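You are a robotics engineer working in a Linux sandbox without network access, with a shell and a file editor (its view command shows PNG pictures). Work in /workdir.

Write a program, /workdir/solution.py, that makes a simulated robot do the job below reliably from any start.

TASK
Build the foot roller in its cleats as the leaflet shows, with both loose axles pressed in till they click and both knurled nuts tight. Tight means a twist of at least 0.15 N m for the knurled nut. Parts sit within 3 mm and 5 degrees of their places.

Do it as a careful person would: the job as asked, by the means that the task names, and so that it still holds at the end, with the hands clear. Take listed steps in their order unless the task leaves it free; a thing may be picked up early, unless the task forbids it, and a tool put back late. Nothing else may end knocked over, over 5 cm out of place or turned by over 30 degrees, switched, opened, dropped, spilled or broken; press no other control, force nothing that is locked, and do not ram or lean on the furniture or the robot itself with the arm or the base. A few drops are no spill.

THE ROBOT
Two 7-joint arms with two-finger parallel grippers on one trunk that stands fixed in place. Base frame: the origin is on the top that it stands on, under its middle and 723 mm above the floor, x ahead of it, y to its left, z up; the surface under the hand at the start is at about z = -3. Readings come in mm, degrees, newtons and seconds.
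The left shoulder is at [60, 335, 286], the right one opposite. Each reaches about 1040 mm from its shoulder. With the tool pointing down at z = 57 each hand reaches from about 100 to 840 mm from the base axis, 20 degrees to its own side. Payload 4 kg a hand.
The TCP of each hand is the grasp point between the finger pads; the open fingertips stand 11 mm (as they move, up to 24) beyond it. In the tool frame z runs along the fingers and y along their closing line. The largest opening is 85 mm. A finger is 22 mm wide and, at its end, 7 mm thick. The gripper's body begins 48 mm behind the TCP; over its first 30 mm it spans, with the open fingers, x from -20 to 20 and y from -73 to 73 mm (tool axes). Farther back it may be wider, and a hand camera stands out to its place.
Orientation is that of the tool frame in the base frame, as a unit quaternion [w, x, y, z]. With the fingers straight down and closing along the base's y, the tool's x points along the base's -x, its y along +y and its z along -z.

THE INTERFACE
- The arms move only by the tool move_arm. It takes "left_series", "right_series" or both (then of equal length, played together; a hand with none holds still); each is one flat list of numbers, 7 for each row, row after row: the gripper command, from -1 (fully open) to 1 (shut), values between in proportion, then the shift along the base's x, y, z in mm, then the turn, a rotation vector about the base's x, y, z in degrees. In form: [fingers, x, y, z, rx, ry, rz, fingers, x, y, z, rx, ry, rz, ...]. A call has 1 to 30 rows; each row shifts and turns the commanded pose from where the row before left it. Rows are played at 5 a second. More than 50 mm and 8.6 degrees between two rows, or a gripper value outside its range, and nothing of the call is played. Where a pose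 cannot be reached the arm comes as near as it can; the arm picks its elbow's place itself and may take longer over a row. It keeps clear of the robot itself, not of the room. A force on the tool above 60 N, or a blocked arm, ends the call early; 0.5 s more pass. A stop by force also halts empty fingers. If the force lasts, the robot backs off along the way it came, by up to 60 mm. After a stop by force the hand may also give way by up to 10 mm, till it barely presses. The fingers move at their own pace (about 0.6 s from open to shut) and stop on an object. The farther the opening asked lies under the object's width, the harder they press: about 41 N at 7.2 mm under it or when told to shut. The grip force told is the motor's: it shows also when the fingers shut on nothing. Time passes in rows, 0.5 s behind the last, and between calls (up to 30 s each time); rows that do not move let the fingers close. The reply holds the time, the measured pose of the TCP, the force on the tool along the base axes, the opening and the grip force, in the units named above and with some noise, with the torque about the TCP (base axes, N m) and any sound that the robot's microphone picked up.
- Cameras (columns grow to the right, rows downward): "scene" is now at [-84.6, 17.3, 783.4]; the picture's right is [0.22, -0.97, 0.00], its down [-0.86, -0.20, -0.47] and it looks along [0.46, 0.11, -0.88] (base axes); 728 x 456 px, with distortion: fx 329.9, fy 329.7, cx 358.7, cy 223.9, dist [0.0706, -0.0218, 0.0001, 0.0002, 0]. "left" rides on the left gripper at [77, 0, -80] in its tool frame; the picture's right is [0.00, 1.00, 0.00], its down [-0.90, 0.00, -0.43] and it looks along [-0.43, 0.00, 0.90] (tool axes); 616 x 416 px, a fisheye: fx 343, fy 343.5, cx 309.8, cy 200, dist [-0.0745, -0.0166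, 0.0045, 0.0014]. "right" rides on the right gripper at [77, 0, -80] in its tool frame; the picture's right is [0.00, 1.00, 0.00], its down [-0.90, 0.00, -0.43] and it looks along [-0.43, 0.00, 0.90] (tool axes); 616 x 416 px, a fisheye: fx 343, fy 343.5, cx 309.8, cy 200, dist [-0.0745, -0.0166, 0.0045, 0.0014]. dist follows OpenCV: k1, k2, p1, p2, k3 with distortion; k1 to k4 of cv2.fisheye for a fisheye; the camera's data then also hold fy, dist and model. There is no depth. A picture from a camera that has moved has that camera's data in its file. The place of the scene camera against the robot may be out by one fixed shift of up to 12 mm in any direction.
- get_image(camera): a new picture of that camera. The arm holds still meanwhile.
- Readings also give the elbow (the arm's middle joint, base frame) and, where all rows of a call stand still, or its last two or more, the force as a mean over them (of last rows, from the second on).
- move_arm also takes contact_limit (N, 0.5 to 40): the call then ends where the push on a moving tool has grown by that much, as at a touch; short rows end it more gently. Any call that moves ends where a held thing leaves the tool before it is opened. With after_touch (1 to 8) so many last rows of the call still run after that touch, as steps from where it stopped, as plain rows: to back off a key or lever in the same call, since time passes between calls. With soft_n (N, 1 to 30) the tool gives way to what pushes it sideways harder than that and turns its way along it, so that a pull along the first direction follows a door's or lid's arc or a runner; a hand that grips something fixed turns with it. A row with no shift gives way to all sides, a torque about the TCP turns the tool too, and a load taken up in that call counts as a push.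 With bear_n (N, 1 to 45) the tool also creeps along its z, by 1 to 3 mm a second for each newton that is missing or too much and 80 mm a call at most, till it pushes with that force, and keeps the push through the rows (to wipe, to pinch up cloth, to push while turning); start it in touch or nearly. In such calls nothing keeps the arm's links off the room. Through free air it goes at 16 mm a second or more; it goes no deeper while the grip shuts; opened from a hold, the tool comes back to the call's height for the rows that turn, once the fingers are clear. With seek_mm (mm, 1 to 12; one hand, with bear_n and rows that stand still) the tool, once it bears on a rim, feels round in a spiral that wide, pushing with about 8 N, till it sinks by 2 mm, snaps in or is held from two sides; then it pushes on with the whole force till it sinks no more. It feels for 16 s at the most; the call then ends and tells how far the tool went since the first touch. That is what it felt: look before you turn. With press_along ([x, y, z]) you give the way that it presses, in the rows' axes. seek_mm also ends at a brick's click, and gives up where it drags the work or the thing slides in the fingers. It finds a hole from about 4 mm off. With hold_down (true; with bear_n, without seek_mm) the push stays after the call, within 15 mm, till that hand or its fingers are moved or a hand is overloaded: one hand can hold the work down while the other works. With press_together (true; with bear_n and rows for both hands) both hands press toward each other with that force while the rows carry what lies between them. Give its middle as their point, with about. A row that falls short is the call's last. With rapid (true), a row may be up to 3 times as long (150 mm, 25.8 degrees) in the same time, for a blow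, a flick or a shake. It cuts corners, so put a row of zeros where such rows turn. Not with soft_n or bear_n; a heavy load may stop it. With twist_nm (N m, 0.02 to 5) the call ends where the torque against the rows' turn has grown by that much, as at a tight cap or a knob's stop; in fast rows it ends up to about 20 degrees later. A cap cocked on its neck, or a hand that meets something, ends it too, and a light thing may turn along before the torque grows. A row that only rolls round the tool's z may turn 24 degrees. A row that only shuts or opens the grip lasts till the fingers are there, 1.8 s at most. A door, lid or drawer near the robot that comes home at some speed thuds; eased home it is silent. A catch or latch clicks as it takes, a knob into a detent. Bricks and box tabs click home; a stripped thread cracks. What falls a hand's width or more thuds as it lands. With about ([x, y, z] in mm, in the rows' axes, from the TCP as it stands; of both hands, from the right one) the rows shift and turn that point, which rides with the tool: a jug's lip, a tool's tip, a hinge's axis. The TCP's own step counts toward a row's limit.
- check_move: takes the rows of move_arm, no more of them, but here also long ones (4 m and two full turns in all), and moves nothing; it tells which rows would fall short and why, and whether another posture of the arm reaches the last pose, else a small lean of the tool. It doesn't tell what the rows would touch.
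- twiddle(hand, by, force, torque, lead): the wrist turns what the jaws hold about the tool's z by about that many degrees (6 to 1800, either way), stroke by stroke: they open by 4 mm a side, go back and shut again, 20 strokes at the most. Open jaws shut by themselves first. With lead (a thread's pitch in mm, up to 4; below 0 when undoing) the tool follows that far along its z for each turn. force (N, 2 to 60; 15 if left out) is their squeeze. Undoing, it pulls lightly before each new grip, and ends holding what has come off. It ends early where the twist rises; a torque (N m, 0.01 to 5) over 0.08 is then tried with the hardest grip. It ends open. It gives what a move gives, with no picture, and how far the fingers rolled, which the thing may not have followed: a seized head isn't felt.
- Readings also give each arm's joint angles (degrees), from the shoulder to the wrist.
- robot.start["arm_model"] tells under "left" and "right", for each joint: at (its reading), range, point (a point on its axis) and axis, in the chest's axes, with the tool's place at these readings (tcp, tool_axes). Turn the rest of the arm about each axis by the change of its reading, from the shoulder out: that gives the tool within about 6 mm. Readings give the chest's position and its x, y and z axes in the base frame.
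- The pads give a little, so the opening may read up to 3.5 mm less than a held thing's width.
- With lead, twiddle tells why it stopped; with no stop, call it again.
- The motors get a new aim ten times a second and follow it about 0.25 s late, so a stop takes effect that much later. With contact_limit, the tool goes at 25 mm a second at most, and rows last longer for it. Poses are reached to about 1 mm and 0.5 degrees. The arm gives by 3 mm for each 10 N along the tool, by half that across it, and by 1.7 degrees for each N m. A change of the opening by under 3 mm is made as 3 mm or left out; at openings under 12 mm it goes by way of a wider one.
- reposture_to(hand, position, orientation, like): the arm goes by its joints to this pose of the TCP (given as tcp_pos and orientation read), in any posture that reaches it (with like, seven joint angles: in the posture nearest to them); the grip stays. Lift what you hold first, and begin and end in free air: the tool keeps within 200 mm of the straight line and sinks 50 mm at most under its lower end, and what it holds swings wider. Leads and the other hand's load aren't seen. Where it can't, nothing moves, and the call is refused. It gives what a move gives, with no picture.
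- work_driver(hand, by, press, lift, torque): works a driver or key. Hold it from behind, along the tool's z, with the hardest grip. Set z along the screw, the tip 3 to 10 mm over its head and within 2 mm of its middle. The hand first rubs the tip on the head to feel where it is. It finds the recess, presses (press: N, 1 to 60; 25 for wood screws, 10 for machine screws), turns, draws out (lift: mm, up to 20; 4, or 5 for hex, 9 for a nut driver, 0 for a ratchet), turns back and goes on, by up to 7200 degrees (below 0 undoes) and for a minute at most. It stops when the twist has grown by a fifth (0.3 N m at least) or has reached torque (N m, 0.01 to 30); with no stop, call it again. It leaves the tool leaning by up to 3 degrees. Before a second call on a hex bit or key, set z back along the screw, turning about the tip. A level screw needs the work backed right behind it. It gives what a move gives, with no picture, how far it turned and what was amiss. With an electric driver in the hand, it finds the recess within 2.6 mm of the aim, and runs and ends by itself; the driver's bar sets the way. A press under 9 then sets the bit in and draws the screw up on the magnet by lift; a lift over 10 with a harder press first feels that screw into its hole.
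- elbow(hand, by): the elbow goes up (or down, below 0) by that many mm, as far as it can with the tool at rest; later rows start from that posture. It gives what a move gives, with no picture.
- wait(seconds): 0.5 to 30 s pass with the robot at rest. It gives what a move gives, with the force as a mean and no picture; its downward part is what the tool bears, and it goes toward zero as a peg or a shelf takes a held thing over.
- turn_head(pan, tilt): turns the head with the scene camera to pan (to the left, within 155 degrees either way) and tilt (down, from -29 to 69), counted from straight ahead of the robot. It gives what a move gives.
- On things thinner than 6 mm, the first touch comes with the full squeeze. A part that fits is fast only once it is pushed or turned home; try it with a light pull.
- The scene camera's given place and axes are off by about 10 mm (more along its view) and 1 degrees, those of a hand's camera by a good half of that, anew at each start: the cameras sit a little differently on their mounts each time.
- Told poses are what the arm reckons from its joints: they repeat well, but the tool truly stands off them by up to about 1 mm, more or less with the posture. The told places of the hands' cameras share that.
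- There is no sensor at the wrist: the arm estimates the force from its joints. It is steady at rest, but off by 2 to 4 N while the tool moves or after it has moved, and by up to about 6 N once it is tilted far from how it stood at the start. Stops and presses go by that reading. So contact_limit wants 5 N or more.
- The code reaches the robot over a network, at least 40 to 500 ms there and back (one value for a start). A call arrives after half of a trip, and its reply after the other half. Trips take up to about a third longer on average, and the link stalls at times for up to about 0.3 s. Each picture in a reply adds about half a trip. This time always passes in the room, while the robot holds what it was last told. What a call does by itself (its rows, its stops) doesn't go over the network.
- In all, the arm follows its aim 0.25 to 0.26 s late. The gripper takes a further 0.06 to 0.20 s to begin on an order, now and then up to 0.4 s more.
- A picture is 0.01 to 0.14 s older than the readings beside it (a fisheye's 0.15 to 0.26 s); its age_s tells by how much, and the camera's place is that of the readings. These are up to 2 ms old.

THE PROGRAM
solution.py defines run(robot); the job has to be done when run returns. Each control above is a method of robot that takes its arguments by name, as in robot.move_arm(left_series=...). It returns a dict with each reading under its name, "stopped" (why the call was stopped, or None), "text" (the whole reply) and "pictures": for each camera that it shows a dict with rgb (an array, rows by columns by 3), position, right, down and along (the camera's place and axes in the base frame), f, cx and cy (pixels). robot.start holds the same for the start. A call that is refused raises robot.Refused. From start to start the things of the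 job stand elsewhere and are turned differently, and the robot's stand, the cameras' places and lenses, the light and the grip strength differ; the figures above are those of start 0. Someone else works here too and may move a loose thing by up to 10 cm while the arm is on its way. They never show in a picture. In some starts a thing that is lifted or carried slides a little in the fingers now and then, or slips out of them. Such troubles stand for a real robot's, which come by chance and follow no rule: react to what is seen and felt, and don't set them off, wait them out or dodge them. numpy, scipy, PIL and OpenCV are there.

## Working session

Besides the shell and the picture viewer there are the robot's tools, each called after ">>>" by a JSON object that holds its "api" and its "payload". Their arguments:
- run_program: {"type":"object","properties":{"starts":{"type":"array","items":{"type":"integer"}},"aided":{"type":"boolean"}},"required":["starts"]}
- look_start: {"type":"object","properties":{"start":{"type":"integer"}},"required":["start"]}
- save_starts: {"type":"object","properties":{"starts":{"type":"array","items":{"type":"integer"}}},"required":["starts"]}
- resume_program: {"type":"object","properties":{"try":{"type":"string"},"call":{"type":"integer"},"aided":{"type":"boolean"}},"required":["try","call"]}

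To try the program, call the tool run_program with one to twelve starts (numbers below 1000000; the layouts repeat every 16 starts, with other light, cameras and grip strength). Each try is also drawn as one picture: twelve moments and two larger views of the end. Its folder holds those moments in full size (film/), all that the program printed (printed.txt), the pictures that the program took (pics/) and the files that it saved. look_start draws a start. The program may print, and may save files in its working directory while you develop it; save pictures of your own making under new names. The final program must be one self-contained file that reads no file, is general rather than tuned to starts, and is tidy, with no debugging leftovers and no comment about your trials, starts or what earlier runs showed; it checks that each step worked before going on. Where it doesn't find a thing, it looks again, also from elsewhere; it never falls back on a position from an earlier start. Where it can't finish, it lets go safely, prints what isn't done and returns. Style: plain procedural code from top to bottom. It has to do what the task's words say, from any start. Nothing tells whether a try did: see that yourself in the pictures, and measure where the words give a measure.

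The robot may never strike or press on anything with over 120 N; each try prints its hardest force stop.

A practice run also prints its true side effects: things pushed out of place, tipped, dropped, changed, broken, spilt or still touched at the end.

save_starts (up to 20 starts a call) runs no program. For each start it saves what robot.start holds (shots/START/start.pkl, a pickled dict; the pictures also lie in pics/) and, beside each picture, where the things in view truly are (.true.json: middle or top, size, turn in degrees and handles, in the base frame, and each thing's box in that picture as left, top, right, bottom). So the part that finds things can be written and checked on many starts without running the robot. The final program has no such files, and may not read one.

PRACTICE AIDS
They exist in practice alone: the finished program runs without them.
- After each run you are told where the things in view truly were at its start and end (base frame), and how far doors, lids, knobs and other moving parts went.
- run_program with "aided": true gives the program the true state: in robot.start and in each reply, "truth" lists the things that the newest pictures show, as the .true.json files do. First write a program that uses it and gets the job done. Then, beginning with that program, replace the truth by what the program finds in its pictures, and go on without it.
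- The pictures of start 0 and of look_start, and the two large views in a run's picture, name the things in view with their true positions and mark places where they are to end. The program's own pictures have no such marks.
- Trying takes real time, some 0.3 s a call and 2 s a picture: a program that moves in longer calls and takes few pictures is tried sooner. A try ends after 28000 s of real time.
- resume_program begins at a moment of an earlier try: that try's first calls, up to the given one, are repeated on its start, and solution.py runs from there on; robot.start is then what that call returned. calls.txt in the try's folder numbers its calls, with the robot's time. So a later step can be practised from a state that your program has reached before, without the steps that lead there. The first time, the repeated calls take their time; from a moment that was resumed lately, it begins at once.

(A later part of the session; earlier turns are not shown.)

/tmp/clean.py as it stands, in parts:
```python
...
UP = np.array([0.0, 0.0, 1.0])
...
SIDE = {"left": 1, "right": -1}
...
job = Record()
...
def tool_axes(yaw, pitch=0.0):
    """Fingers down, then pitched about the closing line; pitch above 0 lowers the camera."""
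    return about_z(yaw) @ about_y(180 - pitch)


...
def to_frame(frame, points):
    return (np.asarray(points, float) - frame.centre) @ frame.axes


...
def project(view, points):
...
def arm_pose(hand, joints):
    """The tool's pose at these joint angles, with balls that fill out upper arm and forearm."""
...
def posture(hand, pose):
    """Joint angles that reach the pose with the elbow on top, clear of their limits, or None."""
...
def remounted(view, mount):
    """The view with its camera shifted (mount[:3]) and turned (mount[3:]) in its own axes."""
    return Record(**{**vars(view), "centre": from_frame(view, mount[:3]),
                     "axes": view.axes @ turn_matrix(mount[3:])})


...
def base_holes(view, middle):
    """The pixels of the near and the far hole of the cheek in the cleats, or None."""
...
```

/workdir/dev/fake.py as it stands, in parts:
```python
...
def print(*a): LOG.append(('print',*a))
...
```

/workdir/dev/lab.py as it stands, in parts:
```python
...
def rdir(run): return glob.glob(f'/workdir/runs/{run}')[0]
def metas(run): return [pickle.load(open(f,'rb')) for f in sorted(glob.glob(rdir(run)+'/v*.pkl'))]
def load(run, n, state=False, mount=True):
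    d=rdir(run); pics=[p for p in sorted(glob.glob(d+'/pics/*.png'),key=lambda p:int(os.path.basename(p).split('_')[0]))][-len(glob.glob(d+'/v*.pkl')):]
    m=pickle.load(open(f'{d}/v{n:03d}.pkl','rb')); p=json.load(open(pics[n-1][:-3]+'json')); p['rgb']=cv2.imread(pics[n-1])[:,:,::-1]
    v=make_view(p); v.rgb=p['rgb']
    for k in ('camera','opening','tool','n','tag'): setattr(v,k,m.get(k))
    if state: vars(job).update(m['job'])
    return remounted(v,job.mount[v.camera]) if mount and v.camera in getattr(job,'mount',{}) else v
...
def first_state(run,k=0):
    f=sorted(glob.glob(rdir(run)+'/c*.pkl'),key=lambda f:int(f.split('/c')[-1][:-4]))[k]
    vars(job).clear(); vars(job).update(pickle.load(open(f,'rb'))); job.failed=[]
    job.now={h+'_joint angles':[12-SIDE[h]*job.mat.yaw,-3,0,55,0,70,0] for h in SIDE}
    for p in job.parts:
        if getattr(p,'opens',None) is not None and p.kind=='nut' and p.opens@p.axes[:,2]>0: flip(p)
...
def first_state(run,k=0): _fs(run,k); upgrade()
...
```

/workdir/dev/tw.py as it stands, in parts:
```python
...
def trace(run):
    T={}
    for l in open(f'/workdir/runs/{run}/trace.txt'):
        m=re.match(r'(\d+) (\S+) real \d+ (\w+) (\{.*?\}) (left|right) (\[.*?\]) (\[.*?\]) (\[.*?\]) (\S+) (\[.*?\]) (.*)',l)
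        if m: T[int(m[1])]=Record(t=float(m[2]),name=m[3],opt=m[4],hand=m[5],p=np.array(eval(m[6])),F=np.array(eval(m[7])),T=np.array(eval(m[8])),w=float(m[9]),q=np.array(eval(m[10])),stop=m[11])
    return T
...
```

```bash
cd /workdir && cat > dev/t_c41.py <<'EOF'
exec(open('/workdir/dev/lab.py').read())
run=sys.argv[1]
first_state(run)
mid=job.top['right'].centre
M=metas(run)
for hand in SIDE:
    V=[load(run,m['n'],mount=False) for m in M if m['camera']==hand and m['tag'] in('cal','survey')]
    S=[(v,base_holes(v,mid)) for v in V]; S=[s for s in S if s[1] is not None]
    for extra in (0,1,2):
        def misses(p):
            holes = p[[[6, 7, 10], [8, 9, 10]]]
            rows=[]
            for v,px in S:
                w=remounted(v,p[:6]); L=dict(w.lens)
                if extra: L['f']*=1+p[11]/100; L['fy']*=1+p[11]/100
                if extra>1: L['cx']+=p[12]; L['cy']+=p[13]; L['dist']=[L['dist'][0]+p[14]/100,*L['dist'][1:]]
                w.lens=L
                rows.append((project(w,holes)-px).ravel())
            return np.concatenate([p[:3]/6,p[3:6]/0.6,p[11:]/[3,10,10,3],np.concatenate(rows)/0.3])
        f=least_squares(misses,[0]*6+[*mid[:2],*mid]+[0]*4)
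        print(hand,extra,f.x,'worst',0.3*np.abs(f.fun[10:]).reshape(-1,4).max(axis=1))
        if extra==0:
            for (v,px),r in zip(S,0.3*f.fun[10:].reshape(-1,4)): print('   ',v.n,px.ravel(),r,to_frame(v.tool,v.centre))
EOF
python3 dev/t_c41.py 026_start41; head -30 runs/026_start41/trace.txt | cut -c1-260
```

```text
left 0 [ -5.96  -4.72  11.13  -0.42  -0.65   0.88 323.59 104.43 373.5   93.53  20.55  -0.    -0.    -0.    -0.  ] worst [0.78 1.82 0.86 1.09 1.73 0.2  0.57 1.31 1.7  1.32 0.5  0.86]
    1 [499.36  64.78 455.3   79.94] [0.78 0.65 0.64 0.75] [ 76.34   0.14 -81.4 ]
    2 [161.15  31.2  118.19  64.34] [-1.82  0.52 -1.34  0.54] [ 76.15   0.37 -81.22]
    3 [334.77 280.38 284.57 301.18] [ 0.84 -0.05  0.86 -0.28] [ 76.31   0.45 -81.47]
    4 [305.63 333.37 354.29 313.49] [ 1.09 -0.98  1.07 -0.77] [ 75.99   0.25 -81.17]
    5 [463.28  85.4  513.59  72.86] [-1.64 -0.14 -1.73 -0.31] [ 76.32   0.35 -81.4 ]
    7 [355.61 280.24 357.52 240.03] [ 0.16  0.05  0.2  -0.08] [ 76.4    0.37 -81.14]
    8 [358.95 132.88 358.82  85.16] [-0.12 -0.57 -0.19 -0.48] [ 76.06   0.19 -81.22]
    9 [497.02 135.25 497.02  93.2 ] [-0.34  1.31 -0.35  1.27] [ 76.51   0.48 -81.32]
    12 [585.6  172.82 587.55 139.22] [0.32 1.7  0.28 1.58] [ 76.14   0.43 -81.36]
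    13 [175.76 108.62 151.65  60.32] [-0.18 -1.11 -0.27 -1.32] [ 76.32   0.14 -81.35]
    14 [504.07  80.22 496.97  29.05] [-0.07 -0.25 -0.25 -0.5 ] [ 76.47   0.51 -81.35]
    15 [349.21 319.37 327.85 274.96] [ 0.72 -0.12  0.86 -0.17] [ 76.42   0.28 -81.34]
left 1 [ -6.92  -5.25   9.1   -0.48  -0.47   0.91 323.61 104.38 373.5   93.5   20.11   0.65  -0.    -0.     0.  ] worst [0.94 1.64 0.94 1.21 1.78 0.08 0.53 1.24 1.53 1.36 0.33 0.92]
left 2 [ -4.56  -9.56   9.73   0.26   0.87   0.86 323.3  104.1  373.49  93.21  18.83   1.18   9.54  -8.11  -2.12] worst [0.98 1.13 0.41 0.68 1.87 0.14 0.8  0.88 0.08 1.24 0.36 0.62]
right 0 [ -3.63  -1.02  15.73  -0.24  -0.3   -0.02 323.03 106.72 372.86  95.7   20.29   0.     0.    -0.    -0.  ] worst [0.54 0.32 0.33 0.44 0.65 0.33 0.34 0.45 0.47 0.38]
    16 [161.59  58.3  183.22 109.55] [-0.17  0.21 -0.01  0.54] [ 76.15  -0.29 -80.05]
    17 [460.29  33.69 467.32  87.65] [ 0.32 -0.03  0.13 -0.21] [ 76.57  -0.34 -80.11]
    18 [288.71 290.8  308.16 336.3 ] [-0.12  0.04 -0.15 -0.33] [ 76.38  -0.41 -80.01]
    19 [340.79 323.9  322.68 276.97] [-0.1   0.05 -0.05  0.44] [ 76.36  -0.1  -80.58]
    20 [178.79  70.59 147.16  21.85] [ 0.65  0.11  0.39 -0.03] [ 76.5   -0.26 -80.43]
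    21 [466.47  97.46 450.59  41.3 ] [-0.33 -0.1  -0.13 -0.17] [ 76.1   -0.23 -80.11]
    22 [230.45 279.29 226.99 238.94] [0.19 0.2  0.21 0.34] [ 76.39  -0.21 -79.84]
    23 [221.06 132.31 221.31  85.33] [-0.41 -0.25 -0.45 -0.42] [ 76.54  -0.25 -80.03]
    24 [ 97.51 142.02  97.43 101.88] [-0.2  -0.34 -0.34 -0.47] [ 76.57  -0.18 -80.04]
    27 [ 21.01 129.59  18.03  99.3 ] [0.35 0.28 0.38 0.12] [ 76.41   0.02 -80.17]
right 1 [ -3.13  -0.91  14.85  -0.21  -0.39  -0.04 323.05 106.75 372.85  95.71  20.27   0.27   0.    -0.    -0.  ] worst [0.55 0.28 0.29 0.47 0.64 0.32 0.37 0.4  0.52 0.22]
right 2 [ -3.18   0.41  16.92  -0.12  -0.54  -0.08 323.12 106.73 372.82  95.75  21.01  -0.65  -0.93   0.64   0.64] worst [0.37 0.36 0.33 0.36 0.58 0.32 0.41 0.22 0.35 0.3 ]
1 2.8 real 2 reposture_to {'hand': 'right'} right [564.8, -297.8, 668.2] [1.6, -0.3, -1.9] [-0.08, -0.16, 0.12] 85.3 [-6.2, 0.1, -10.6, 59.1, 1.6, 70.8, 123.2] None
2 4.1 real 3 reposture_to {'hand': 'right'} right [548.3, -328.8, 735.6] [0.6, -0.8, -1.8] [-0.02, -0.22, 0.13] 85.3 [-8.7, -2.8, -7.4, 54.7, -1.6, 70.1, 120.9] None
3 7.8 real 6 reposture_to {'hand': 'left'} left [499.5, 68.7, 224.1] [2.1, -1.0, 0.9] [0.27, 0.53, 0.04] 85.3 [30.2, 31.2, -0.6, 79.7, 0.3, 69.1, 95.2] None
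4 8.9 real 7 move_arm {} left [499.5, 68.8, 224.1] [2.0, -1.0, 1.0] [0.27, 0.53, 0.04] 85.3 [30.1, 31.2, -0.7, 79.8, 0.3, 69.0, 95.3] None
5 None real 8 get_image {'camera': 'left'} right None None None None None None
6 13.2 real 10 reposture_to {'hand': 'left'} left [241.1, 189.9, 214.5] [0.2, -1.9, 0.9] [0.35, 0.14, 0.22] 85.3 [60.5, 4.6, -6.4, 127.3, 24.2, 63.6, 45.4] None
7 14.3 real 12 move_arm {} left [241.3, 189.8, 214.3] [0.3, -1.8, 0.8] [0.34, 0.14, 0.22] 85.3 [60.5, 4.6, -6.3, 127.2, 24.2, 63.6, 45.4] None
8 None real 12 get_image {'camera': 'left'} right None None None None None None
9 18.2 real 16 reposture_to {'hand': 'left'} left [320.6, 168.5, 326.5] [0.7, 0.3, -0.5] [-0.08, 0.28, 0.04] 85.3 [40.7, -0.3, 8.9, 103.3, 0.3, 76.9, 75.8] None
10 20.8 real 18 reposture_to {'hand': 'left'} left [300.7, 49.6, 227.0] [0.9, -0.9, 1.9] [0.2, 0.32, 0.03] 85.3 [32.6, 13.8, 0.0, 110.4, -23.3, 59.2, 105.9] None
11 21.9 real 19 move_arm {} left [300.7, 49.8, 227.3] [1.0, -0.8, 2.0] [0.19, 0.32, 0.03] 85.3 [32.6, 13.7, 0.0, 110.5, -23.3, 59.2, 105.9] None
12 None real 20 get_image {'camera': 'left'} right None None None None None None
13 29.7 real 25 reposture_to {'hand': 'left'} left [321.0, 168.9, 326.7] [1.0, -1.0, 0.3] [0.24, 0.03, 0.15] 85.3 [36.7, -0.1, 5.6, 103.0, -0.3, 77.2, 0.7] None
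14 36.1 real 30 reposture_to {'hand': 'left'} left [400.3, 187.3, 227.7] [0.2, 0.5, 1.4] [-0.09, 0.23, 0.15] 85.3 [41.1, 13.6, 2.2, 110.5, 23.0, 59.0, -105.4] None
15 37.3 real 31 move_arm {} left [400.4, 187.4, 227.6] [0.1, 0.4, 1.5] [-0.08, 0.22, 0.15] 85.3 [41.0, 13.6, 2.2, 110.5, 23.0, 59.0, -105.4] None
16 None real 32 get_image {'camera': 'left'} right None None None None None None
17 41.0 real 35 reposture_to {'hand': 'left'} left [320.3, 168.0, 327.0] [1.8, 0.1, 0.5] [0.04, 0.41, 0.03] 85.3 [33.0, -0.2, 1.5, 103.0, -0.1, 76.9, -75.0] None
18 43.6 real 37 reposture_to {'hand': 'left'} left [248.9, 200.4, 214.1] [1.0, 1.1, 1.4] [0.0, 0.3, 0.13] 85.3 [7.9, 4.7, 3.1, 127.4, -23.9, 63.8, -44.9] None
19 44.7 real 38 move_arm {} left [249.1, 200.3, 214.3] [1.0, 1.0, 1.5] [0.02, 0.3, 0.12] 85.3 [8.0, 4.7, 3.1, 127.4, -23.8, 63.8, -45.0] None
20 None real 38 get_image {'camera': 'left'} right None None None None None None
21 49.0 real 41 reposture_to {'hand': 'left'} left [443.5, -7.4, 224.2] [1.1, 0.5, 2.1] [-0.03, 0.3, 0.1] 85.3 [42.0, 31.2, 1.3, 79.6, -0.6, 69.4, -94.5] None
22 50.0 real 42 move_arm {} left [443.7, -7.4, 224.6] [1.3, 1.0, 2.2] [-0.11, 0.33, 0.08] 85.3 [42.0, 31.2, 1.3, 79.6, -0.7, 69.3, -94.5] None
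23 None real 43 get_image {'camera': 'left'} right None None None None None None
24 55.5 real 47 reposture_to {'hand': 'left'} left [455.0, 121.9, 296.1] [0.5, -0.3, 1.0] [0.17, 0.15, 0.11] 85.3 [28.5, 11.8, -2.1, 96.6, 4.9, 60.1, -20.8] None
25 56.6 real 48 move_arm {} left [455.2, 121.7, 295.9] [0.5, -0.5, 1.0] [0.19, 0.15, 0.11] 85.3 [28.5, 11.9, -2.1, 96.6, 4.9, 60.1, -20.8] None
26 None real 49 get_image {'camera': 'left'} right None None None None None None
27 59.2 real 50 move_arm {} left [288.6, 156.4, 295.5] [2.3, 0.4, 1.3] [0.19, 0.44, 0.09] 85.3 [33.3, -9.2, -8.6, 118.2, 5.3, 60.3, -32.4] None
28 60.4 real 51 move_arm {} left [289.1, 156.4, 295.4] [2.4, 0.2, 1.7] [0.2, 0.46, 0.1] 85.3 [33.3, -9.1, -8.5, 118.1, 5.3, 60.3, -32.3] None
29 None real 52 get_image {'camera': 'left'} right None None None None None None
30 64.5 real 54 reposture_to {'hand': 'left'} left [323.6, 322.2, 295.4] [1.0, 0.3, 1.9] [0.13, 0.28, 0.09] 85.3 [-1.3, -13.4, 0.3, 121.3, -2.9, 60.6, 14.7] None
```

```bash
cd /workdir && cat > dev/t_c41.py <<'EOF'
exec(open('/workdir/dev/lab.py').read())
def view_joints(run):
    J=[];last={}
    for l in open(rdir(run)+'/trace.txt'):
        m=re.search(r"\} (left|right) \[.*\] [\d.]+ (\[[^\]]*\]) ",l)
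        if 'get_image' in l:
            c=re.search(r"'camera': '(\w+)'",l).group(1); J.append(last.get(c))
        elif m: last[m.group(1)]=np.array(eval(m.group(2)))
    return J
def bent(hand,pose,j,d):
    a,b=arm_pose(hand,j),arm_pose(hand,j+d)
    R=b.axes@a.axes.T
    return Record(**{**vars(pose),'centre':b.centre+R@(pose.centre-a.centre),'axes':R@pose.axes})
for run in sys.argv[1:]:
  first_state(run)
  mid=job.top['right'].centre
  M=metas(run); J=view_joints(run)
  for hand in SIDE:
    V=[load(run,m['n'],mount=False) for m in M if m['camera']==hand and m['tag'] in('cal','survey')]
    S=[(v,base_holes(v,mid)) for v in V]; S=[s for s in S if s[1] is not None]
    for sig in (1e-4,0.1,0.3):
        def misses(p):
            holes = p[[[6, 7, 10], [8, 9, 10]]]
            rows=[(project(bent(hand,remounted(v,p[:6]),J[v.n-1],np.r_[p[11:],0]),holes)-px).ravel() for v,px in S]
            return np.concatenate([p[:3]/6,p[3:6]/0.6,p[11:]/sig,np.concatenate(rows)/0.3])
        f=least_squares(misses,[0]*6+[*mid[:2],*mid]+[0]*6,x_scale=[1]*11+[sig]*6); p=f.x
        c=np.array([(p[6]+p[8])/2,(p[7]+p[9])/2,p[10]])
        pose=Record(centre=c+90*UP,axes=tool_axes(job.mat.yaw+180)); j=posture(hand,pose)
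        err=bent(hand,pose,j,np.r_[p[11:],0]).centre-pose.centre
        print(run,hand,sig,p[:6],'d',p[11:],'as arm',c-err,'err',err,'rms %.2f'%(0.3*np.sqrt(np.mean(f.fun[12:]**2))))
EOF
python3 dev/t_c41.py 026_start41 026_start40 024_start60; grep -E "hover| at " runs/026_start41/log.txt | sed -E 's/match.*//; s/ T \[.*//' | cut -c1-110 | tail -42
```

```text
026_start41 left 0.0001 [-5.96 -4.72 11.13 -0.42 -0.65  0.88] d [-0.  0.  0.  0.  0.  0.] as arm [348.55  98.98  20.55] err [ 0.  0. -0.] rms 0.84
026_start41 left 0.1 [-6.22 -3.86 10.46 -0.32 -0.47  0.79] d [-0.   -0.02 -0.03  0.01  0.29  0.11] as arm [348.69  99.9   21.92] err [-0.04  1.03  0.11] rms 0.14
026_start41 left 0.3 [-6.32 -3.89 10.44 -0.33 -0.45  0.8 ] d [-0.   -0.1  -0.03  0.02  0.3   0.14] as arm [348.72  99.91  21.92] err [-0.02  1.02  0.54] rms 0.14
026_start41 right 0.0001 [-3.63 -1.02 15.73 -0.24 -0.3  -0.02] d [-0. -0. -0.  0.  0. -0.] as arm [347.95 101.21  20.29] err [ 0. -0.  0.] rms 0.29
026_start41 right 0.1 [-2.81  0.03 15.16 -0.11 -0.47 -0.04] d [ 0.   -0.03 -0.15  0.06  0.11  0.02] as arm [348.13 101.    21.25] err [-1.    0.02 -0.03] rms 0.13
026_start41 right 0.3 [-2.31  0.7  14.85 -0.02 -0.57 -0.06] d [ 0.   -0.06 -0.28  0.13  0.14  0.01] as arm [348.1  100.99  21.68] err [-2.14  0.21 -0.02] rms 0.10
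026_start40 left 0.0001 [-1.94 -2.78  4.56  0.13  0.28 -0.1 ] d [ 0.  0. -0.  0.  0.  0.] as arm [331.85  10.12  19.15] err [-0.  0. -0.] rms 0.10
026_start40 left 0.1 [-1.9  -2.17  4.2   0.21  0.27 -0.11] d [-0.    0.01 -0.02  0.05  0.   -0.01] as arm [331.8   10.18  19.67] err [-0.43  0.25 -0.27] rms 0.06
026_start40 left 0.3 [-1.88 -1.79  4.13  0.27  0.27 -0.11] d [-0.    0.01 -0.05  0.1   0.   -0.05] as arm [331.82  10.15  19.72] err [-0.74  0.35 -0.48] rms 0.05
026_start40 right 0.0001 [-0.97 -1.44  0.99  0.32  0.04  0.73] d [ 0. -0. -0. -0. -0. -0.] as arm [331.67  10.07  19.72] err [0. 0. 0.] rms 0.08
026_start40 right 0.1 [-0.79 -2.21  1.43  0.21  0.01  0.7 ] d [ 0.   -0.02 -0.   -0.01 -0.02 -0.02] as arm [331.73  10.26  19.18] err [0.09 0.31 0.24] rms 0.05
026_start40 right 0.3 [-0.67 -2.48  1.54  0.17 -0.01  0.69] d [-0.   -0.1   0.01  0.   -0.03 -0.01] as arm [331.75  10.31  18.98] err [0.16 0.28 0.73] rms 0.04
024_start60 left 0.0001 [  4.9   -2.66 -10.63  -0.65  -0.14  -0.34] d [ 0.  0.  0.  0. -0.  0.] as arm [316.06 140.1   25.66] err [-0.  0. -0.] rms 0.26
024_start60 left 0.1 [  5.28  -2.19 -10.86  -0.59  -0.21  -0.35] d [ 0.    0.04  0.02  0.05 -0.01 -0.04] as arm [316.02 140.08  26.04] err [-0.25  0.3  -0.38] rms 0.24
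024_start60 left 0.3 [  5.59  -2.02 -10.83  -0.56  -0.27  -0.35] d [-0.    0.13  0.01  0.05 -0.01 -0.07] as arm [316.02 140.1   26.01] err [-0.38  0.31 -0.87] rms 0.24
024_start60 right 0.0001 [ 4.48  0.48  7.5  -0.09 -0.16 -0.4 ] d [ 0. -0.  0. -0.  0. -0.] as arm [315.43 140.2   26.99] err [0. 0. 0.] rms 0.19
024_start60 right 0.1 [ 4.68 -0.19  7.99 -0.16 -0.19 -0.42] d [-0.   -0.08  0.02 -0.01  0.03 -0.02] as arm [315.61 140.37  26.27] err [0.48 0.2  0.74] rms 0.14
024_start60 right 0.3 [ 4.88 -0.22  8.03 -0.15 -0.23 -0.44] d [-0.   -0.23  0.05  0.07  0.02 -0.03] as arm [315.69 140.46  25.97] err [ 0.6  -0.01  1.87] rms 0.13
[404 c209 v54]    at [ 0.53  0.9  11.78] F [-1.2, -1.0, 7.0]
[410 c213 v54]    at [ 0.13 -0.2  11.48] F [0.6, 2.6, 1.1]
[416 c214 v54]    at [-2.37  4.5   0.68] F [-2.5, 1.3, 3.3]
[431 c221 v55]    hover right fluted [450.86 165.66  17.31] moved [-1.45  3.76  0.  ] 
[454 c229 v55]    at [ 0.48  0.05 47.52] F [1.0, -0.1, 2.1]
[491 c251 v60]    hover left fluted [417.63 226.58  17.28] moved [-0.4   0.19  0.  ] 
[596 c310 v74]    hover left fluted [489.99 260.75  17.24] moved [ 0.62 -0.06  0.  ] 
[616 c317 v74]    at [ 0.36  0.05 21.51] F [1.1, 0.0, 0.9]
[628 c323 v75]    hover left fluted [587.47 318.56  17.27] moved [ 0.51 -0.08  0.  ] 
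[648 c330 v75]    at [ 0.48  0.33 21.34] F [1.1, -0.6, 0.5]
[674 c348 v80]    hover left fluted [462.6  410.95  17.46] moved [-0.11 -0.17 -0.  ] 
[692 c354 v80]    at [0.68 0.62 0.08] F [0.1, 0.3, 1.6]
[701 c359 v81]    hover left fluted [367.51 431.78  17.22] moved [1.03 0.23 0.  ] 
[719 c365 v81]    at [ 0.3   0.54 -0.25] F [1.1, -0.8, 2.4]
[830 c401 v90]    hover left fluted [335.49 165.74  17.35] moved [ 0.56  2.05 -0.  ] 
[855 c412 v91]    hover left fluted [346.85 212.91  17.26] moved [ 0.84 -1.83  0.  ] 
[1031 c484 v109]    hover left fluted [594.58 456.83   7.2 ] moved [-1.16  2.01  0.  ] 
[1067 c498 v110]    hover left fluted [532.91 354.79  17.27] moved [ 1.67 -3.88  0.  ] 
[1083 c504 v110]    at [-0.36  0.9  -0.55] F [1.0, 0.2, 1.8]
[1091 c509 v111]    hover left grooved [ 204.1  -159.4    21.92] moved [ 0.45 -3.24 -0.01] 
[1111 c516 v111]    at [ 0.    0.55 49.9 ] F [1.1, 0.6, 0.4]
[1119 c521 v112]    hover left grooved [ 197.58 -238.18   21.79] moved [-0.05 -3.94 -0.01] 
[1233 c587 v129]    hover left grooved [ 284.86 -286.99   21.63] moved [-0.87 -2.77 -0.01] 
[1251 c593 v129]    at [ 0.33  0.58 50.31] F [0.4, 0.7, 2.9]
[1479 c662 v145]    hover left grooved [256.36  20.41  21.5 ] moved [-2.84  1.15 -0.02] 
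[1518 c676 v146]    hover left grooved [244.47  20.62  21.68] moved [ 1.76 -2.87 -0.01] 
[1538 c683 v146]    at [ 0.01  0.6  14.58] F [1.1, 0.5, 1.3]
[1557 c693 v147]    hover right grooved [ 133.19 -114.89    7.54] moved [ 1.98 -0.69 -0.03] 
[1600 c707 v148]    hover right grooved [242.78  22.9   21.68] moved [ 0.85  0.59 -0.01] 
[1623 c714 v148]    at [ 0.42  0.02 14.27] F [0.4, -1.6, 0.6]
[1637 c721 v149]    hover right grooved [ 220.22 -375.63    7.54] moved [-1.69 -2.03  0.  ] 
[1674 c735 v150]    hover right grooved [ 328.08 -148.8    21.68] moved [ 0.6   1.39 -0.01] 
[1695 c742 v150]    at [ 0.42 -0.52  0.08] F [1.5, -0.2, 1.7]
[1708 c748 v151]    hover right grooved [ 396.   -429.63    7.6 ] moved [-1.78 -1.47 -0.02] 
[1750 c763 v152]    hover right grooved [ 328.98 -148.11   21.68] moved [ 1.08  2.1  -0.01] 
[1848 c819 v166]    hover left cheek [370.85 -54.59  11.97] moved [ 0.57 -1.79  0.11] 
[1865 c827 v166]    at [ 0.34 -0.03 26.62] F [1.3, 0.4, 1.3]
[1869 c830 v166]    at [ 3.24 -0.63 27.02] F [-0.2, -0.2, 3.0]
[1874 c833 v166]    at [-2.96  0.77 13.52] F [0.7, -0.6, -0.3]
[1889 c839 v167]    hover left nut [521.73 456.63   0.02] moved [-1.68 -0.43  0.  ] 
[1914 c845 v167]    at [ 0.25  0.06 11.47] F [1.7, 0.6, 1.9]
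[1954 c868 v172]    hover right nut [ 476.12 -306.47    0.03] moved [ 0.    0.15 -0.  ] 
```

```bash
cd /workdir && cat > dev/t_joint.py <<'EOF'
src=open('/workdir/dev/t_c41.py').read().split('for run in sys.argv')[0]; exec(src)
runs=[os.path.basename(d) for d in sorted(glob.glob('/workdir/runs/02[1246]_*')) if os.path.exists(d+'/v024.pkl')]
cache='/workdir/dev/sights.pkl'
if os.path.exists(cache): D=pickle.load(open(cache,'rb'))
else:
  D={}
  for run in runs:
    try:
      first_state(run); mid=job.top['right'].centre; M=metas(run); J=view_joints(run); E={'mid':mid,'yaw':job.mat.yaw,'scale':job.scale,'top':job.top}
      for hand in SIDE:
        V=[load(run,m['n'],mount=False) for m in M if m['camera']==hand and m['tag'] in('cal','survey')]
        S=[(v,base_holes(v,mid)) for v in V]
        E[hand]=[(Record(centre=v.centre,axes=v.axes,lens=v.lens,joints=J[v.n-1],camera=hand,n=v.n),px) for v,px in S if px is not None]
      D[run]=E
    except Exception as e: print(run,e)
  pickle.dump(D,open(cache,'wb'))
if __name__=='__main__':
 for sig in (1e-4,0.05,0.1,0.2):
  out=[]
  for run,E in D.items():
    mid=E['mid']; r=[]
    if min(len(E[h]) for h in SIDE)<5: continue
    for hand in SIDE:
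        S=E[hand]
        def misses(p):
            holes = p[[[6, 7, 10], [8, 9, 10]]]
            rows=[(project(bent(hand,remounted(v,p[:6]),v.joints,np.r_[0,p[11:],0]),holes)-px).ravel() for v,px in S]
            return np.concatenate([p[:3]/6,p[3:6]/0.6,p[11:]/sig,np.concatenate(rows)/0.3])
        f=least_squares(misses,[0]*6+[*mid[:2],*mid]+[0]*5,x_scale=[1]*11+[sig]*5); p=f.x
        c=np.array([(p[6]+p[8])/2,(p[7]+p[9])/2,p[10]])
        pose=Record(centre=c+90*UP,axes=tool_axes(E['yaw']+180)); j=posture(hand,pose)
        err=bent(hand,pose,j,np.r_[0,p[11:],0]).centre-pose.centre
        r.append(np.r_[c-err,0.3*np.sqrt(np.mean(f.fun[11:]**2)),np.sqrt(np.diag(np.linalg.inv(f.jac.T @ f.jac)))[:3].max()])
    out.append(np.r_[(r[0]-r[1])[:3],r[0][3],r[1][3],r[0][4],r[1][4],(r[0][2]+r[1][2])/2-mid[2]])
  out=np.array(out); print(sig,len(out),'rms',np.sqrt((out**2).mean(0)),'max',np.abs(out).max(0))
EOF
time python3 dev/t_joint.py
```

```text
Traceback (most recent call last):
  File "/workdir/dev/t_joint.py", line 32, in <module>
    err=bent(hand,pose,j,np.r_[0,p[11:],0]).centre-pose.centre
        ~~~~^^^^^^^^^^^^^^^^^^^^^^^^^^^^^^^
  File "<string>", line 11, in bent
  File "/workdir/src/30_motion.py", line 85, in arm_pose
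    axes = about_z(-side * joints[0]) @ about_y(joints[1])
                           ~~~~~~^^^
TypeError: 'NoneType' object is not subscriptable

real	0m30.276s
user	0m24.141s
sys	0m1.212s
```

```bash
cd /workdir && sed -i "s/j=posture(hand,pose)$/j=posture(hand,pose)\n        if j is None: j=posture(hand,Record(centre=c+30*UP,axes=pose.axes))\n        if j is None: j=posture(hand,Record(centre=c+[60,0,90],axes=pose.axes))/" dev/t_joint.py && time python3 dev/t_joint.py
```

```text
0.0001 44 rms [1.01 0.58 0.81 0.83 0.16 0.88 0.83 0.14] max [5.85 2.23 3.05 5.31 0.29 1.3  1.12 0.7 ]
0.05 44 rms [0.89 0.48 0.86 0.75 0.11 1.   0.92 0.45] max [5.09 1.31 3.8  4.89 0.17 1.38 1.3  1.68]
0.1 44 rms [0.76 0.48 0.77 0.73 0.09 1.06 0.98 0.46] max [4.16 1.48 2.21 4.77 0.14 1.45 1.45 1.86]
0.2 44 rms [0.66 0.48 0.74 0.72 0.08 1.1  1.03 0.48] max [3.25 1.28 1.59 4.7  0.13 1.51 1.67 2.04]
real	0m46.558s
user	0m46.011s
sys	0m0.040s
```

```bash
cd /workdir && sed -i "s/for sig in (1e-4,0.05,0.1,0.2)/for sig in (1e-4,0.08)/; s/x_scale=\[1\]\*11+\[sig\]\*5); p=f.x/x_scale=[1]*11+[sig]*5); f=least_squares(misses,f.x,x_scale=[1]*11+[sig]*5,loss='cauchy',f_scale=2); p=f.x\n        if np.abs(f.fun[11:]).max()*0.3>0.9: print(run,hand,0.3*np.abs(f.fun[11:]).reshape(-1,4).max(axis=1))/" dev/t_joint.py && time python3 dev/t_joint.py
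```

```text
021_start13 left [ 0.17  0.13  0.12  0.08  0.14 38.17  0.14  0.25  0.11  0.18]
021_start17 left [0.27 0.52 0.16 0.31 0.24 1.03 0.09 0.49 0.42 0.91]
022_start23 right [0.48 0.26 0.17 0.17 0.16 0.16 0.22 0.46 1.01]
024_start60 left [0.15 1.21 0.12 0.17 0.05 0.22 0.74 0.18 0.22 0.09]
024_start66 left [0.16 0.13 0.63 1.69 0.46 0.21 0.82 0.18 0.94]
026_start41 left [0.41 2.86 0.74 0.49 2.54 0.11 0.24 1.84 2.15 0.81 0.55 0.69]
0.0001 44 rms [0.49 0.62 0.84 1.23 0.16 0.96 0.89 0.03] max [1.15 2.69 3.31 8.03 0.3  1.32 1.2  0.14]
021_start13 left [ 0.12  0.11  0.11  0.09  0.1  38.19  0.1   0.14  0.15  0.13]
024_start60 left [0.12 1.2  0.15 0.15 0.06 0.16 0.7  0.18 0.16 0.13]
0.08 44 rms [0.44 0.43 0.69 1.22 0.1  1.1  1.   0.42] max [1.25 1.1  1.49 8.04 0.15 1.45 1.42 1.81]
real	0m41.954s
user	0m40.833s
sys	0m0.193s
```

```bash
cd /workdir && cp -r src dev/src_026 && cat dev/ed.py && cat src/60_grasp.py
```

```text
import re
def sub(f, a, b):
    f='/workdir/src/'+f+'.py'; s=open(f).read(); assert s.count(a)==1,(f,a,s.count(a)); open(f,'w').write(s.replace(a,b))
def func(f, name, new):
    f='/workdir/src/'+f+'.py'; s=open(f).read(); m=re.search(r'^def '+name+r'\(.*?(?=^\n\n|\Z)', s, re.S|re.M); assert m,(f,name)
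    open(f,'w').write(s[:m.start()]+new.lstrip('\n')+s[m.end():] if new else s[:m.start()]+s[m.end()+2:])


# ------------------------------------------------------------------ planning a grip

def grip_pose(part, axes, offset):
    """The tool's pose that has the part's middle at this offset from the TCP."""
    return Record(centre=part.centre - axes @ offset, axes=axes)


def top_offset(part):
    """Where the middle of an upright part lies in the tool frame when it is held for fitting."""
    return UP * (fingertips(2 * part.half[-2]) - GRIP_DEPTH[part.kind] + part.half[-1])


def has_failed(hand, pose):
    return any(grip.hand == hand and length(grip.pose.centre - pose.centre) < 20
               and length(turn_vector(grip.pose.axes.T @ pose.axes)) < 20 for grip in job.failed)


def make_grip(hand, part, axes, offset, breadth):
    """A grip that is come down on from above. Its room is below 0 if that cannot be."""
    pose, closing = grip_pose(part, axes, offset), axes[:, 1]
    way_up = unit(UP - closing[2] * closing) * (90 if part.kind == "axle" and tilt_of(part) < 45 else 55)
    grip = Record(hand=hand, part=part, pose=pose, over=shifted(pose, way_up), offset=offset,
                  breadth=breadth, opening=breadth + 14, room=-1.0)
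    if reaches(hand, pose) and reaches(hand, grip.over) and not has_failed(hand, pose):
        balls = np.vstack([finger_balls(pose, grip.opening), body_balls(pose)])
        solids = obstacles(part) + fixtures(hand)
        grip.room = min(gap(balls + [*share * way_up, 0], solids) - margin
                        for share, margin in ((0, 0), (0.5, 0), (1, 9)))
    return grip


def top_grip(hands, part):
    """The best grip from which one of the hands can fit the part as it stands, or None."""
    home = tool_axes(job.mat.yaw + 180)
    if part.kind == "cheek":
        choices = [part.axes @ tool_axes(yaw) for yaw in (0, 180)]
    elif tilt_of(part) < 8 and (part.axes[2, 2] > 0 or part.kind not in ONE_WAY_UP):
        choices = [about_z(turn) @ home for turn in range(-180, 180, 15)]
    else:
        return None
    grips = [make_grip(hand, part, axes, top_offset(part), 2 * part.half[-2])
             for hand in hands for axes in choices]
    return max((grip for grip in grips if grip.room > 1), default=None,
               key=lambda grip: (min(grip.room, 6) - length(turn_vector(grip.pose.axes.T @ home)) / 45
                                 - 3 * job.parked[grip.hand]))


def deepest_grip(hand, part, yaw, pitches, depths, breadth, off_middle):
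    """The deepest grip in which the fingertips end less than these depths under the part's middle.

    Of the two pitches and depths, the first are for taking the part, the second for setting it down.
    """
    tips, slants, axes = fingertips(breadth), np.radians(pitches), tool_axes(yaw, pitches[0])
    for ahead in np.arange(tips - 17, tips - 2.5, 1.5):
        for aside in (0, 2, -2, 4, -4) + (6, -6, 8, -8) * (part.kind in OFF_MIDDLE):
            lowest = (tips - ahead) * np.cos(slants) + 11 * np.abs(np.sin(slants)) - aside * np.sin(slants)
            if (lowest < depths).all():
                offset = np.array([aside, 0, ahead]) - off_middle @ axes
                grip = make_grip(hand, part, axes, offset, breadth)
                if grip.room > 1.5:
                    return Record(**vars(grip), then=pitches[1])
    return None


def ways_to_turn(part, lie):
    """The tool's yaw, its pitch for taking the part and for setting it down, and the breadth gripped.

    Between the two pitches the part turns about the closing line, till its top is at the angle
    lie from upright: 0, 90 or 180.
    """
    if part.kind == "cheek":
        return [(heading(part.axes[:, 0]) + turn, pitch, pitch, 2 * part.half[1])
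                for turn in (0, 180) for pitch in range(-40, 41, 10)]
    radius, half = part.half
    axis = part.axes[:, 2]
    yaws = job.mat.yaw + np.arange(0, 360, 30) if tilt_of(part) < 8 else heading(axis) + np.array([0, 180])
    ways = []
    for yaw in yaws:
        for down in [-axis] if part.kind in ONE_WAY_UP else [axis, -axis]:
            along = heading([-down[2], down @ about_z(yaw)[:, 0]])
            for goal in {wrap(lie), wrap(-lie)}:
                ways += [(yaw, pitch, wrap(pitch - along + goal), 2 * radius) for pitch in range(-65, 50, 5)]
        if lie == 90 and tilt_of(part) > 80 and part.kind != "axle":
            ways += [(yaw + 90, pitch, pitch, 2 * half) for pitch in range(-60, 50, 15)]
    return [way for way in ways if -66 < way[2] < 48]


def turning_grips(hand, part, lie):
    """Grips by which the hand can put the part down with this lie, easiest first."""
    ways = ways_to_turn(part, lie)
    ways.sort(key=lambda way: max(abs(way[1]), abs(way[2])) + abs(wrap(way[0] - 180)) / 30)
    for along in OFF_MIDDLE.get(part.kind, sorted({0, round(8 * part.axes[2, 2])}, key=abs)):
        off_middle = along * part.axes[:, 0 if part.kind == "cheek" else 2]
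        point = part.centre + off_middle
        ground = ground_level(point + 15 * ring(UP, 8)).min()
        depths = (point[2] - ground - 0.5, part.half[0 if lie == 90 else -1] - 0.5)
        for yaw, pitch, then, breadth in ways:
            if reaches(hand, Record(centre=point + 12 * UP, axes=tool_axes(yaw, pitch))):
                grip = deepest_grip(hand, part, yaw, (pitch, then), depths, breadth, off_middle)
                if grip is not None:
                    yield grip


def free_spots(part, lie):
    """Places on the mat with room round them, those on the part's way to the cleats first.

    An axle stands only in a socket.
    """
    others = others_than(part)
    if part.kind == "axle" and lie == 0:
        return [socket.centre - socket.half[1] * UP for socket in job.sockets
                if clear_of(others, socket.centre, 3)]
    deep, wide = job.mat.half - max(40, part.half[1] + 5)
    spots = from_frame(job.mat, grid(np.arange(-deep, deep, 30), np.arange(-wide, wide, 30))).reshape(-1, 3)
    room = np.min([distance(solid, spots + 8 * UP) for solid in job.fixed + job.sockets + others], axis=0)
    cost = length(spots - part.centre) + 0.8 * length(spots - job.base.centre) - 6 * np.minimum(room, 70)
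    return [spots[i] for i in np.argsort(cost) if room[i] > 34]


def serves(hand, spot):
    """Whether the hand can come straight down on a part that stands at this spot."""
    return all(reaches(hand, Record(centre=spot + up * UP, axes=tool_axes(job.mat.yaw + 180)))
               for up in (25, 120))


def landings(grip, spots, lie):
    """Grips at which the part can be let go again on these spots, those with the least swing first."""
    held = in_hand(grip.pose, grip.part)
    start = posture(grip.hand, grip.pose)
    for spot in spots:
        options = []
        for yaw in job.mat.yaw + np.arange(0, 360, 30):
            axes = tool_axes(yaw, grip.then)
            put = carried(Record(centre=spot, axes=axes), held)
            put.centre = spot + UP * put.half[0 if lie == 90 else -1]
            joints = posture(grip.hand, grip_pose(put, axes, grip.offset))
            if joints is not None:
                options.append((np.abs(joints - start) @ [1, 1, 1, 1, 1, 1, 0.5], axes, put))
        beside = [solid for solid in obstacles(grip.part)[2:] if distance(solid, spot) > 1]
        for _, axes, put in sorted(options, key=lambda option: option[0]):
            release = make_grip(grip.hand, put, axes, grip.offset, grip.breadth)
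            if release.room > 0 and gap(part_balls(put), beside) > 9:
                yield release
                if lie != 90 and put.kind != "cheek":
                    break


def shifts(part, lie, hands):
    """Grips and landings that put the part down with this lie, within reach of one of the hands."""
    spots = free_spots(part, lie)
    for hand in sorted(SIDE, key=lambda hand: length(part.centre - shoulder(hand))):
        shared = list(islice((spot for spot in spots if serves(hand, spot)
                              and any(serves(taker, spot) for taker in hands)), 40))
        for grip in islice(turning_grips(hand, part, lie), 4):
            for release in islice(landings(grip, shared, lie), 15 if lie == 90 else 6):
                yield grip, release


def plan_shift(part, hands, below=270):
    """A grip and a landing that leave the part standing ready for one of the hands, or None.

    If need be the part first goes on its side, or a nut on its head, where it can be turned further.
    """
    for lie in range(0, min(below, {"cheek": 90, "nut": 270}.get(part.kind, 180)), 90):
        for grip, release in shifts(part, lie, SIDE if lie else hands):
            if plan_shift(release.part, hands, lie) if lie else top_grip(hands, release.part):
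                return grip, release
    return None


# ------------------------------------------------------------------ taking a part

def look_closely(grip):
    """Goes to just above the grip. Returns its part as the hand's camera has it from there."""
    part = grip.part
    if width(grip.hand) > grip.opening + 3:
        set_fingers(grip.hand, grip.opening)
    travel(grip.hand, grip.over)
    set_fingers(grip.hand, grip.opening)
    _DEV.tag = "hover " + part.kind  # DEV
    view = mark_work(look(grip.hand))
    if np.mean(in_the_open(view, outline(view, part)[0])) < (0.2 if part.kind in OFF_MIDDLE else 0.5):
        say("   blind", part.kind)  # DEV
        return part
    seen = fit_part(part, [view], (6, 4, 3, 2, 1.5))
    say("   hover", grip.hand, part.kind, seen.centre, "moved", seen.centre - part.centre, "match", seen.match, "grow", getattr(seen, "grow", 0), "grip", heading(grip.pose.axes[:, 0]), angle_between(grip.pose.axes[:, 0], UP) - 90, grip.offset, grip.room)  # DEV
    if seen.match < 0.25:
        raise Trouble(f"the {part.kind} is not where it was")
    if part.kind == "nut" and part.axes[2, 2] > 0.99 and hole_at_top([view], seen):
        flip(seen)
    return seen


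def feel(hand, goal, step, slack):
    """Feels the way to the goal. Returns how far short of it something is met.

    A touch more than slack short of the goal may be an error of the arm's estimate, and is tried again.
    """
    way = unit(goal.centre - job.aim[hand].centre)
    for _ in range(2):
        stopped = move(hand, goal, step, contact_limit=8.5)
        short = (goal.centre - tool(hand).centre) @ way if stopped else 0.0
        if short < slack or "left the tool" in stopped:
            break
    return short


def take(grip):
    """Grips the part and lifts it. False if a close look shows that it lies the other way round."""
    hand, part = grip.hand, grip.part
    job.failed.append(grip)
    seen = look_closely(grip)
    if seen.axes[:, 2] @ part.axes[:, 2] < 0:
        flip(part)
        return False
    turn = about_z(turn_vector(seen.axes @ part.axes.T)[2] if part.kind == "cheek" or tilt_of(part) > 8 else 0)
    pose = Record(centre=seen.centre + turn @ (grip.pose.centre - part.centre), axes=turn @ grip.pose.axes)
    way_up = unit(grip.over.centre - grip.pose.centre)
    go(hand, shifted(pose, grip.over.centre - grip.pose.centre - 20 * way_up))
    short = feel(hand, pose, 45, 2.5)
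    if short:
        go(hand, shifted(pose, (short + 1.5) * way_up))
    if short > 2.5 or abs(set_fingers(hand, 0) - grip.breadth) > 4.5:
        set_fingers(hand, grip.opening)
        go(hand, shifted(pose, grip.over.centre - grip.pose.centre))
        raise Trouble(f"the fingers did not get the {part.kind}")
    held = in_hand(tool(hand), seen)
    say("   held", held.centre, "width", width(hand), grip.breadth, job.now[hand + "_wrist_force"], job.now[hand + "_finger_force"])  # DEV
    held.centre[1] = 0
    held.source = Record(hand=hand, part=seen, pose=job.aim[hand], over=shifted(job.aim[hand], 55 * UP),
                         offset=grip.offset, breadth=grip.breadth, then=angle_between(pose.axes[:, 0], UP) - 90)
    job.held[hand] = held
    job.parts = others_than(part)
    job.failed.pop()
    go(hand, held.source.over)
    return True


def holds(hand):
    return job.held[hand] is not None and width(hand) > 1.2 * job.held[hand].half.min()


def lower(hand, goal, step=4.0, slack=np.inf):
    """Feels the way down to the goal with a part. Returns how far above it something is met."""
    short = feel(hand, goal, step, slack)
    if not holds(hand):
        raise Trouble("the part has slipped out of the fingers")
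    return short


def seek(hand, force, reach):
    """Feels round for the hole or peg under the held part, and pushes the part on with this force."""
    press(hand, force, 4, seek_mm=reach, press_along=[0, 0, -1])


def let_go(hand, z):
    """Opens the fingers and draws them straight up to the height z."""
    if job.opening[hand] == 0:
        set_fingers(hand, width(hand) + 14)
    job.held[hand] = None
    go(hand, at_height(job.aim[hand], z))


def set_down(release):
    """Sets what the hand holds down, on the ground or into its socket, and lets go of it."""
    hand, held = release.hand, job.held[release.hand]
    job.failed.append(release)
    travel(hand, release.over)
    job.failed.pop()
    upright = tilt_of(carried(release.pose, held)) < 8
    short = lower(hand, shifted(release.pose, 0.7 * UP), slack=8)
    for reach in (5, 10):
        if held.kind == "axle" and upright and short > 15:
            seek(hand, 10, reach)
            short = tool(hand).centre[2] - release.pose.centre[2]
            say("   socket", tool(hand).centre - release.pose.centre)  # DEV
    part = settled(carried(tool(hand), held))
    job.parts.append(part)
    let_go(hand, release.over.centre[2])
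    rise(hand, part.centre[2] + part.half[-1] * upright + 45)


def fetch(kind, hands):
    """Gets a part of this kind into one of the hands, held from above. Returns that hand."""
    for _ in range(12):
        parts = sorted((part for part in job.parts if part.kind == kind),
                       key=lambda part: length(part.centre - job.base.centre))
        grip = next(filter(None, (top_grip(hands, part) for part in parts)), None)
        doubtful = [part for part in (parts if grip is None else [grip.part]) if part.doubtful]
        for part in doubtful:
            inspect(part)
        if doubtful:
            continue
        if grip is not None:
            if take(grip):
                return grip.hand
            continue
        grip, release = next(filter(None, (plan_shift(part, hands) for part in parts)), (None, None))
        if grip is not None:
            say("   shift", kind, "tilt", tilt_of(grip.part), "to", release.pose.centre, grip.then)  # DEV
            if take(grip):
                set_down(release)
        elif job.failed:
            job.failed.clear()
        else:
            break
    raise Trouble(f"no {kind} is to be had")
```

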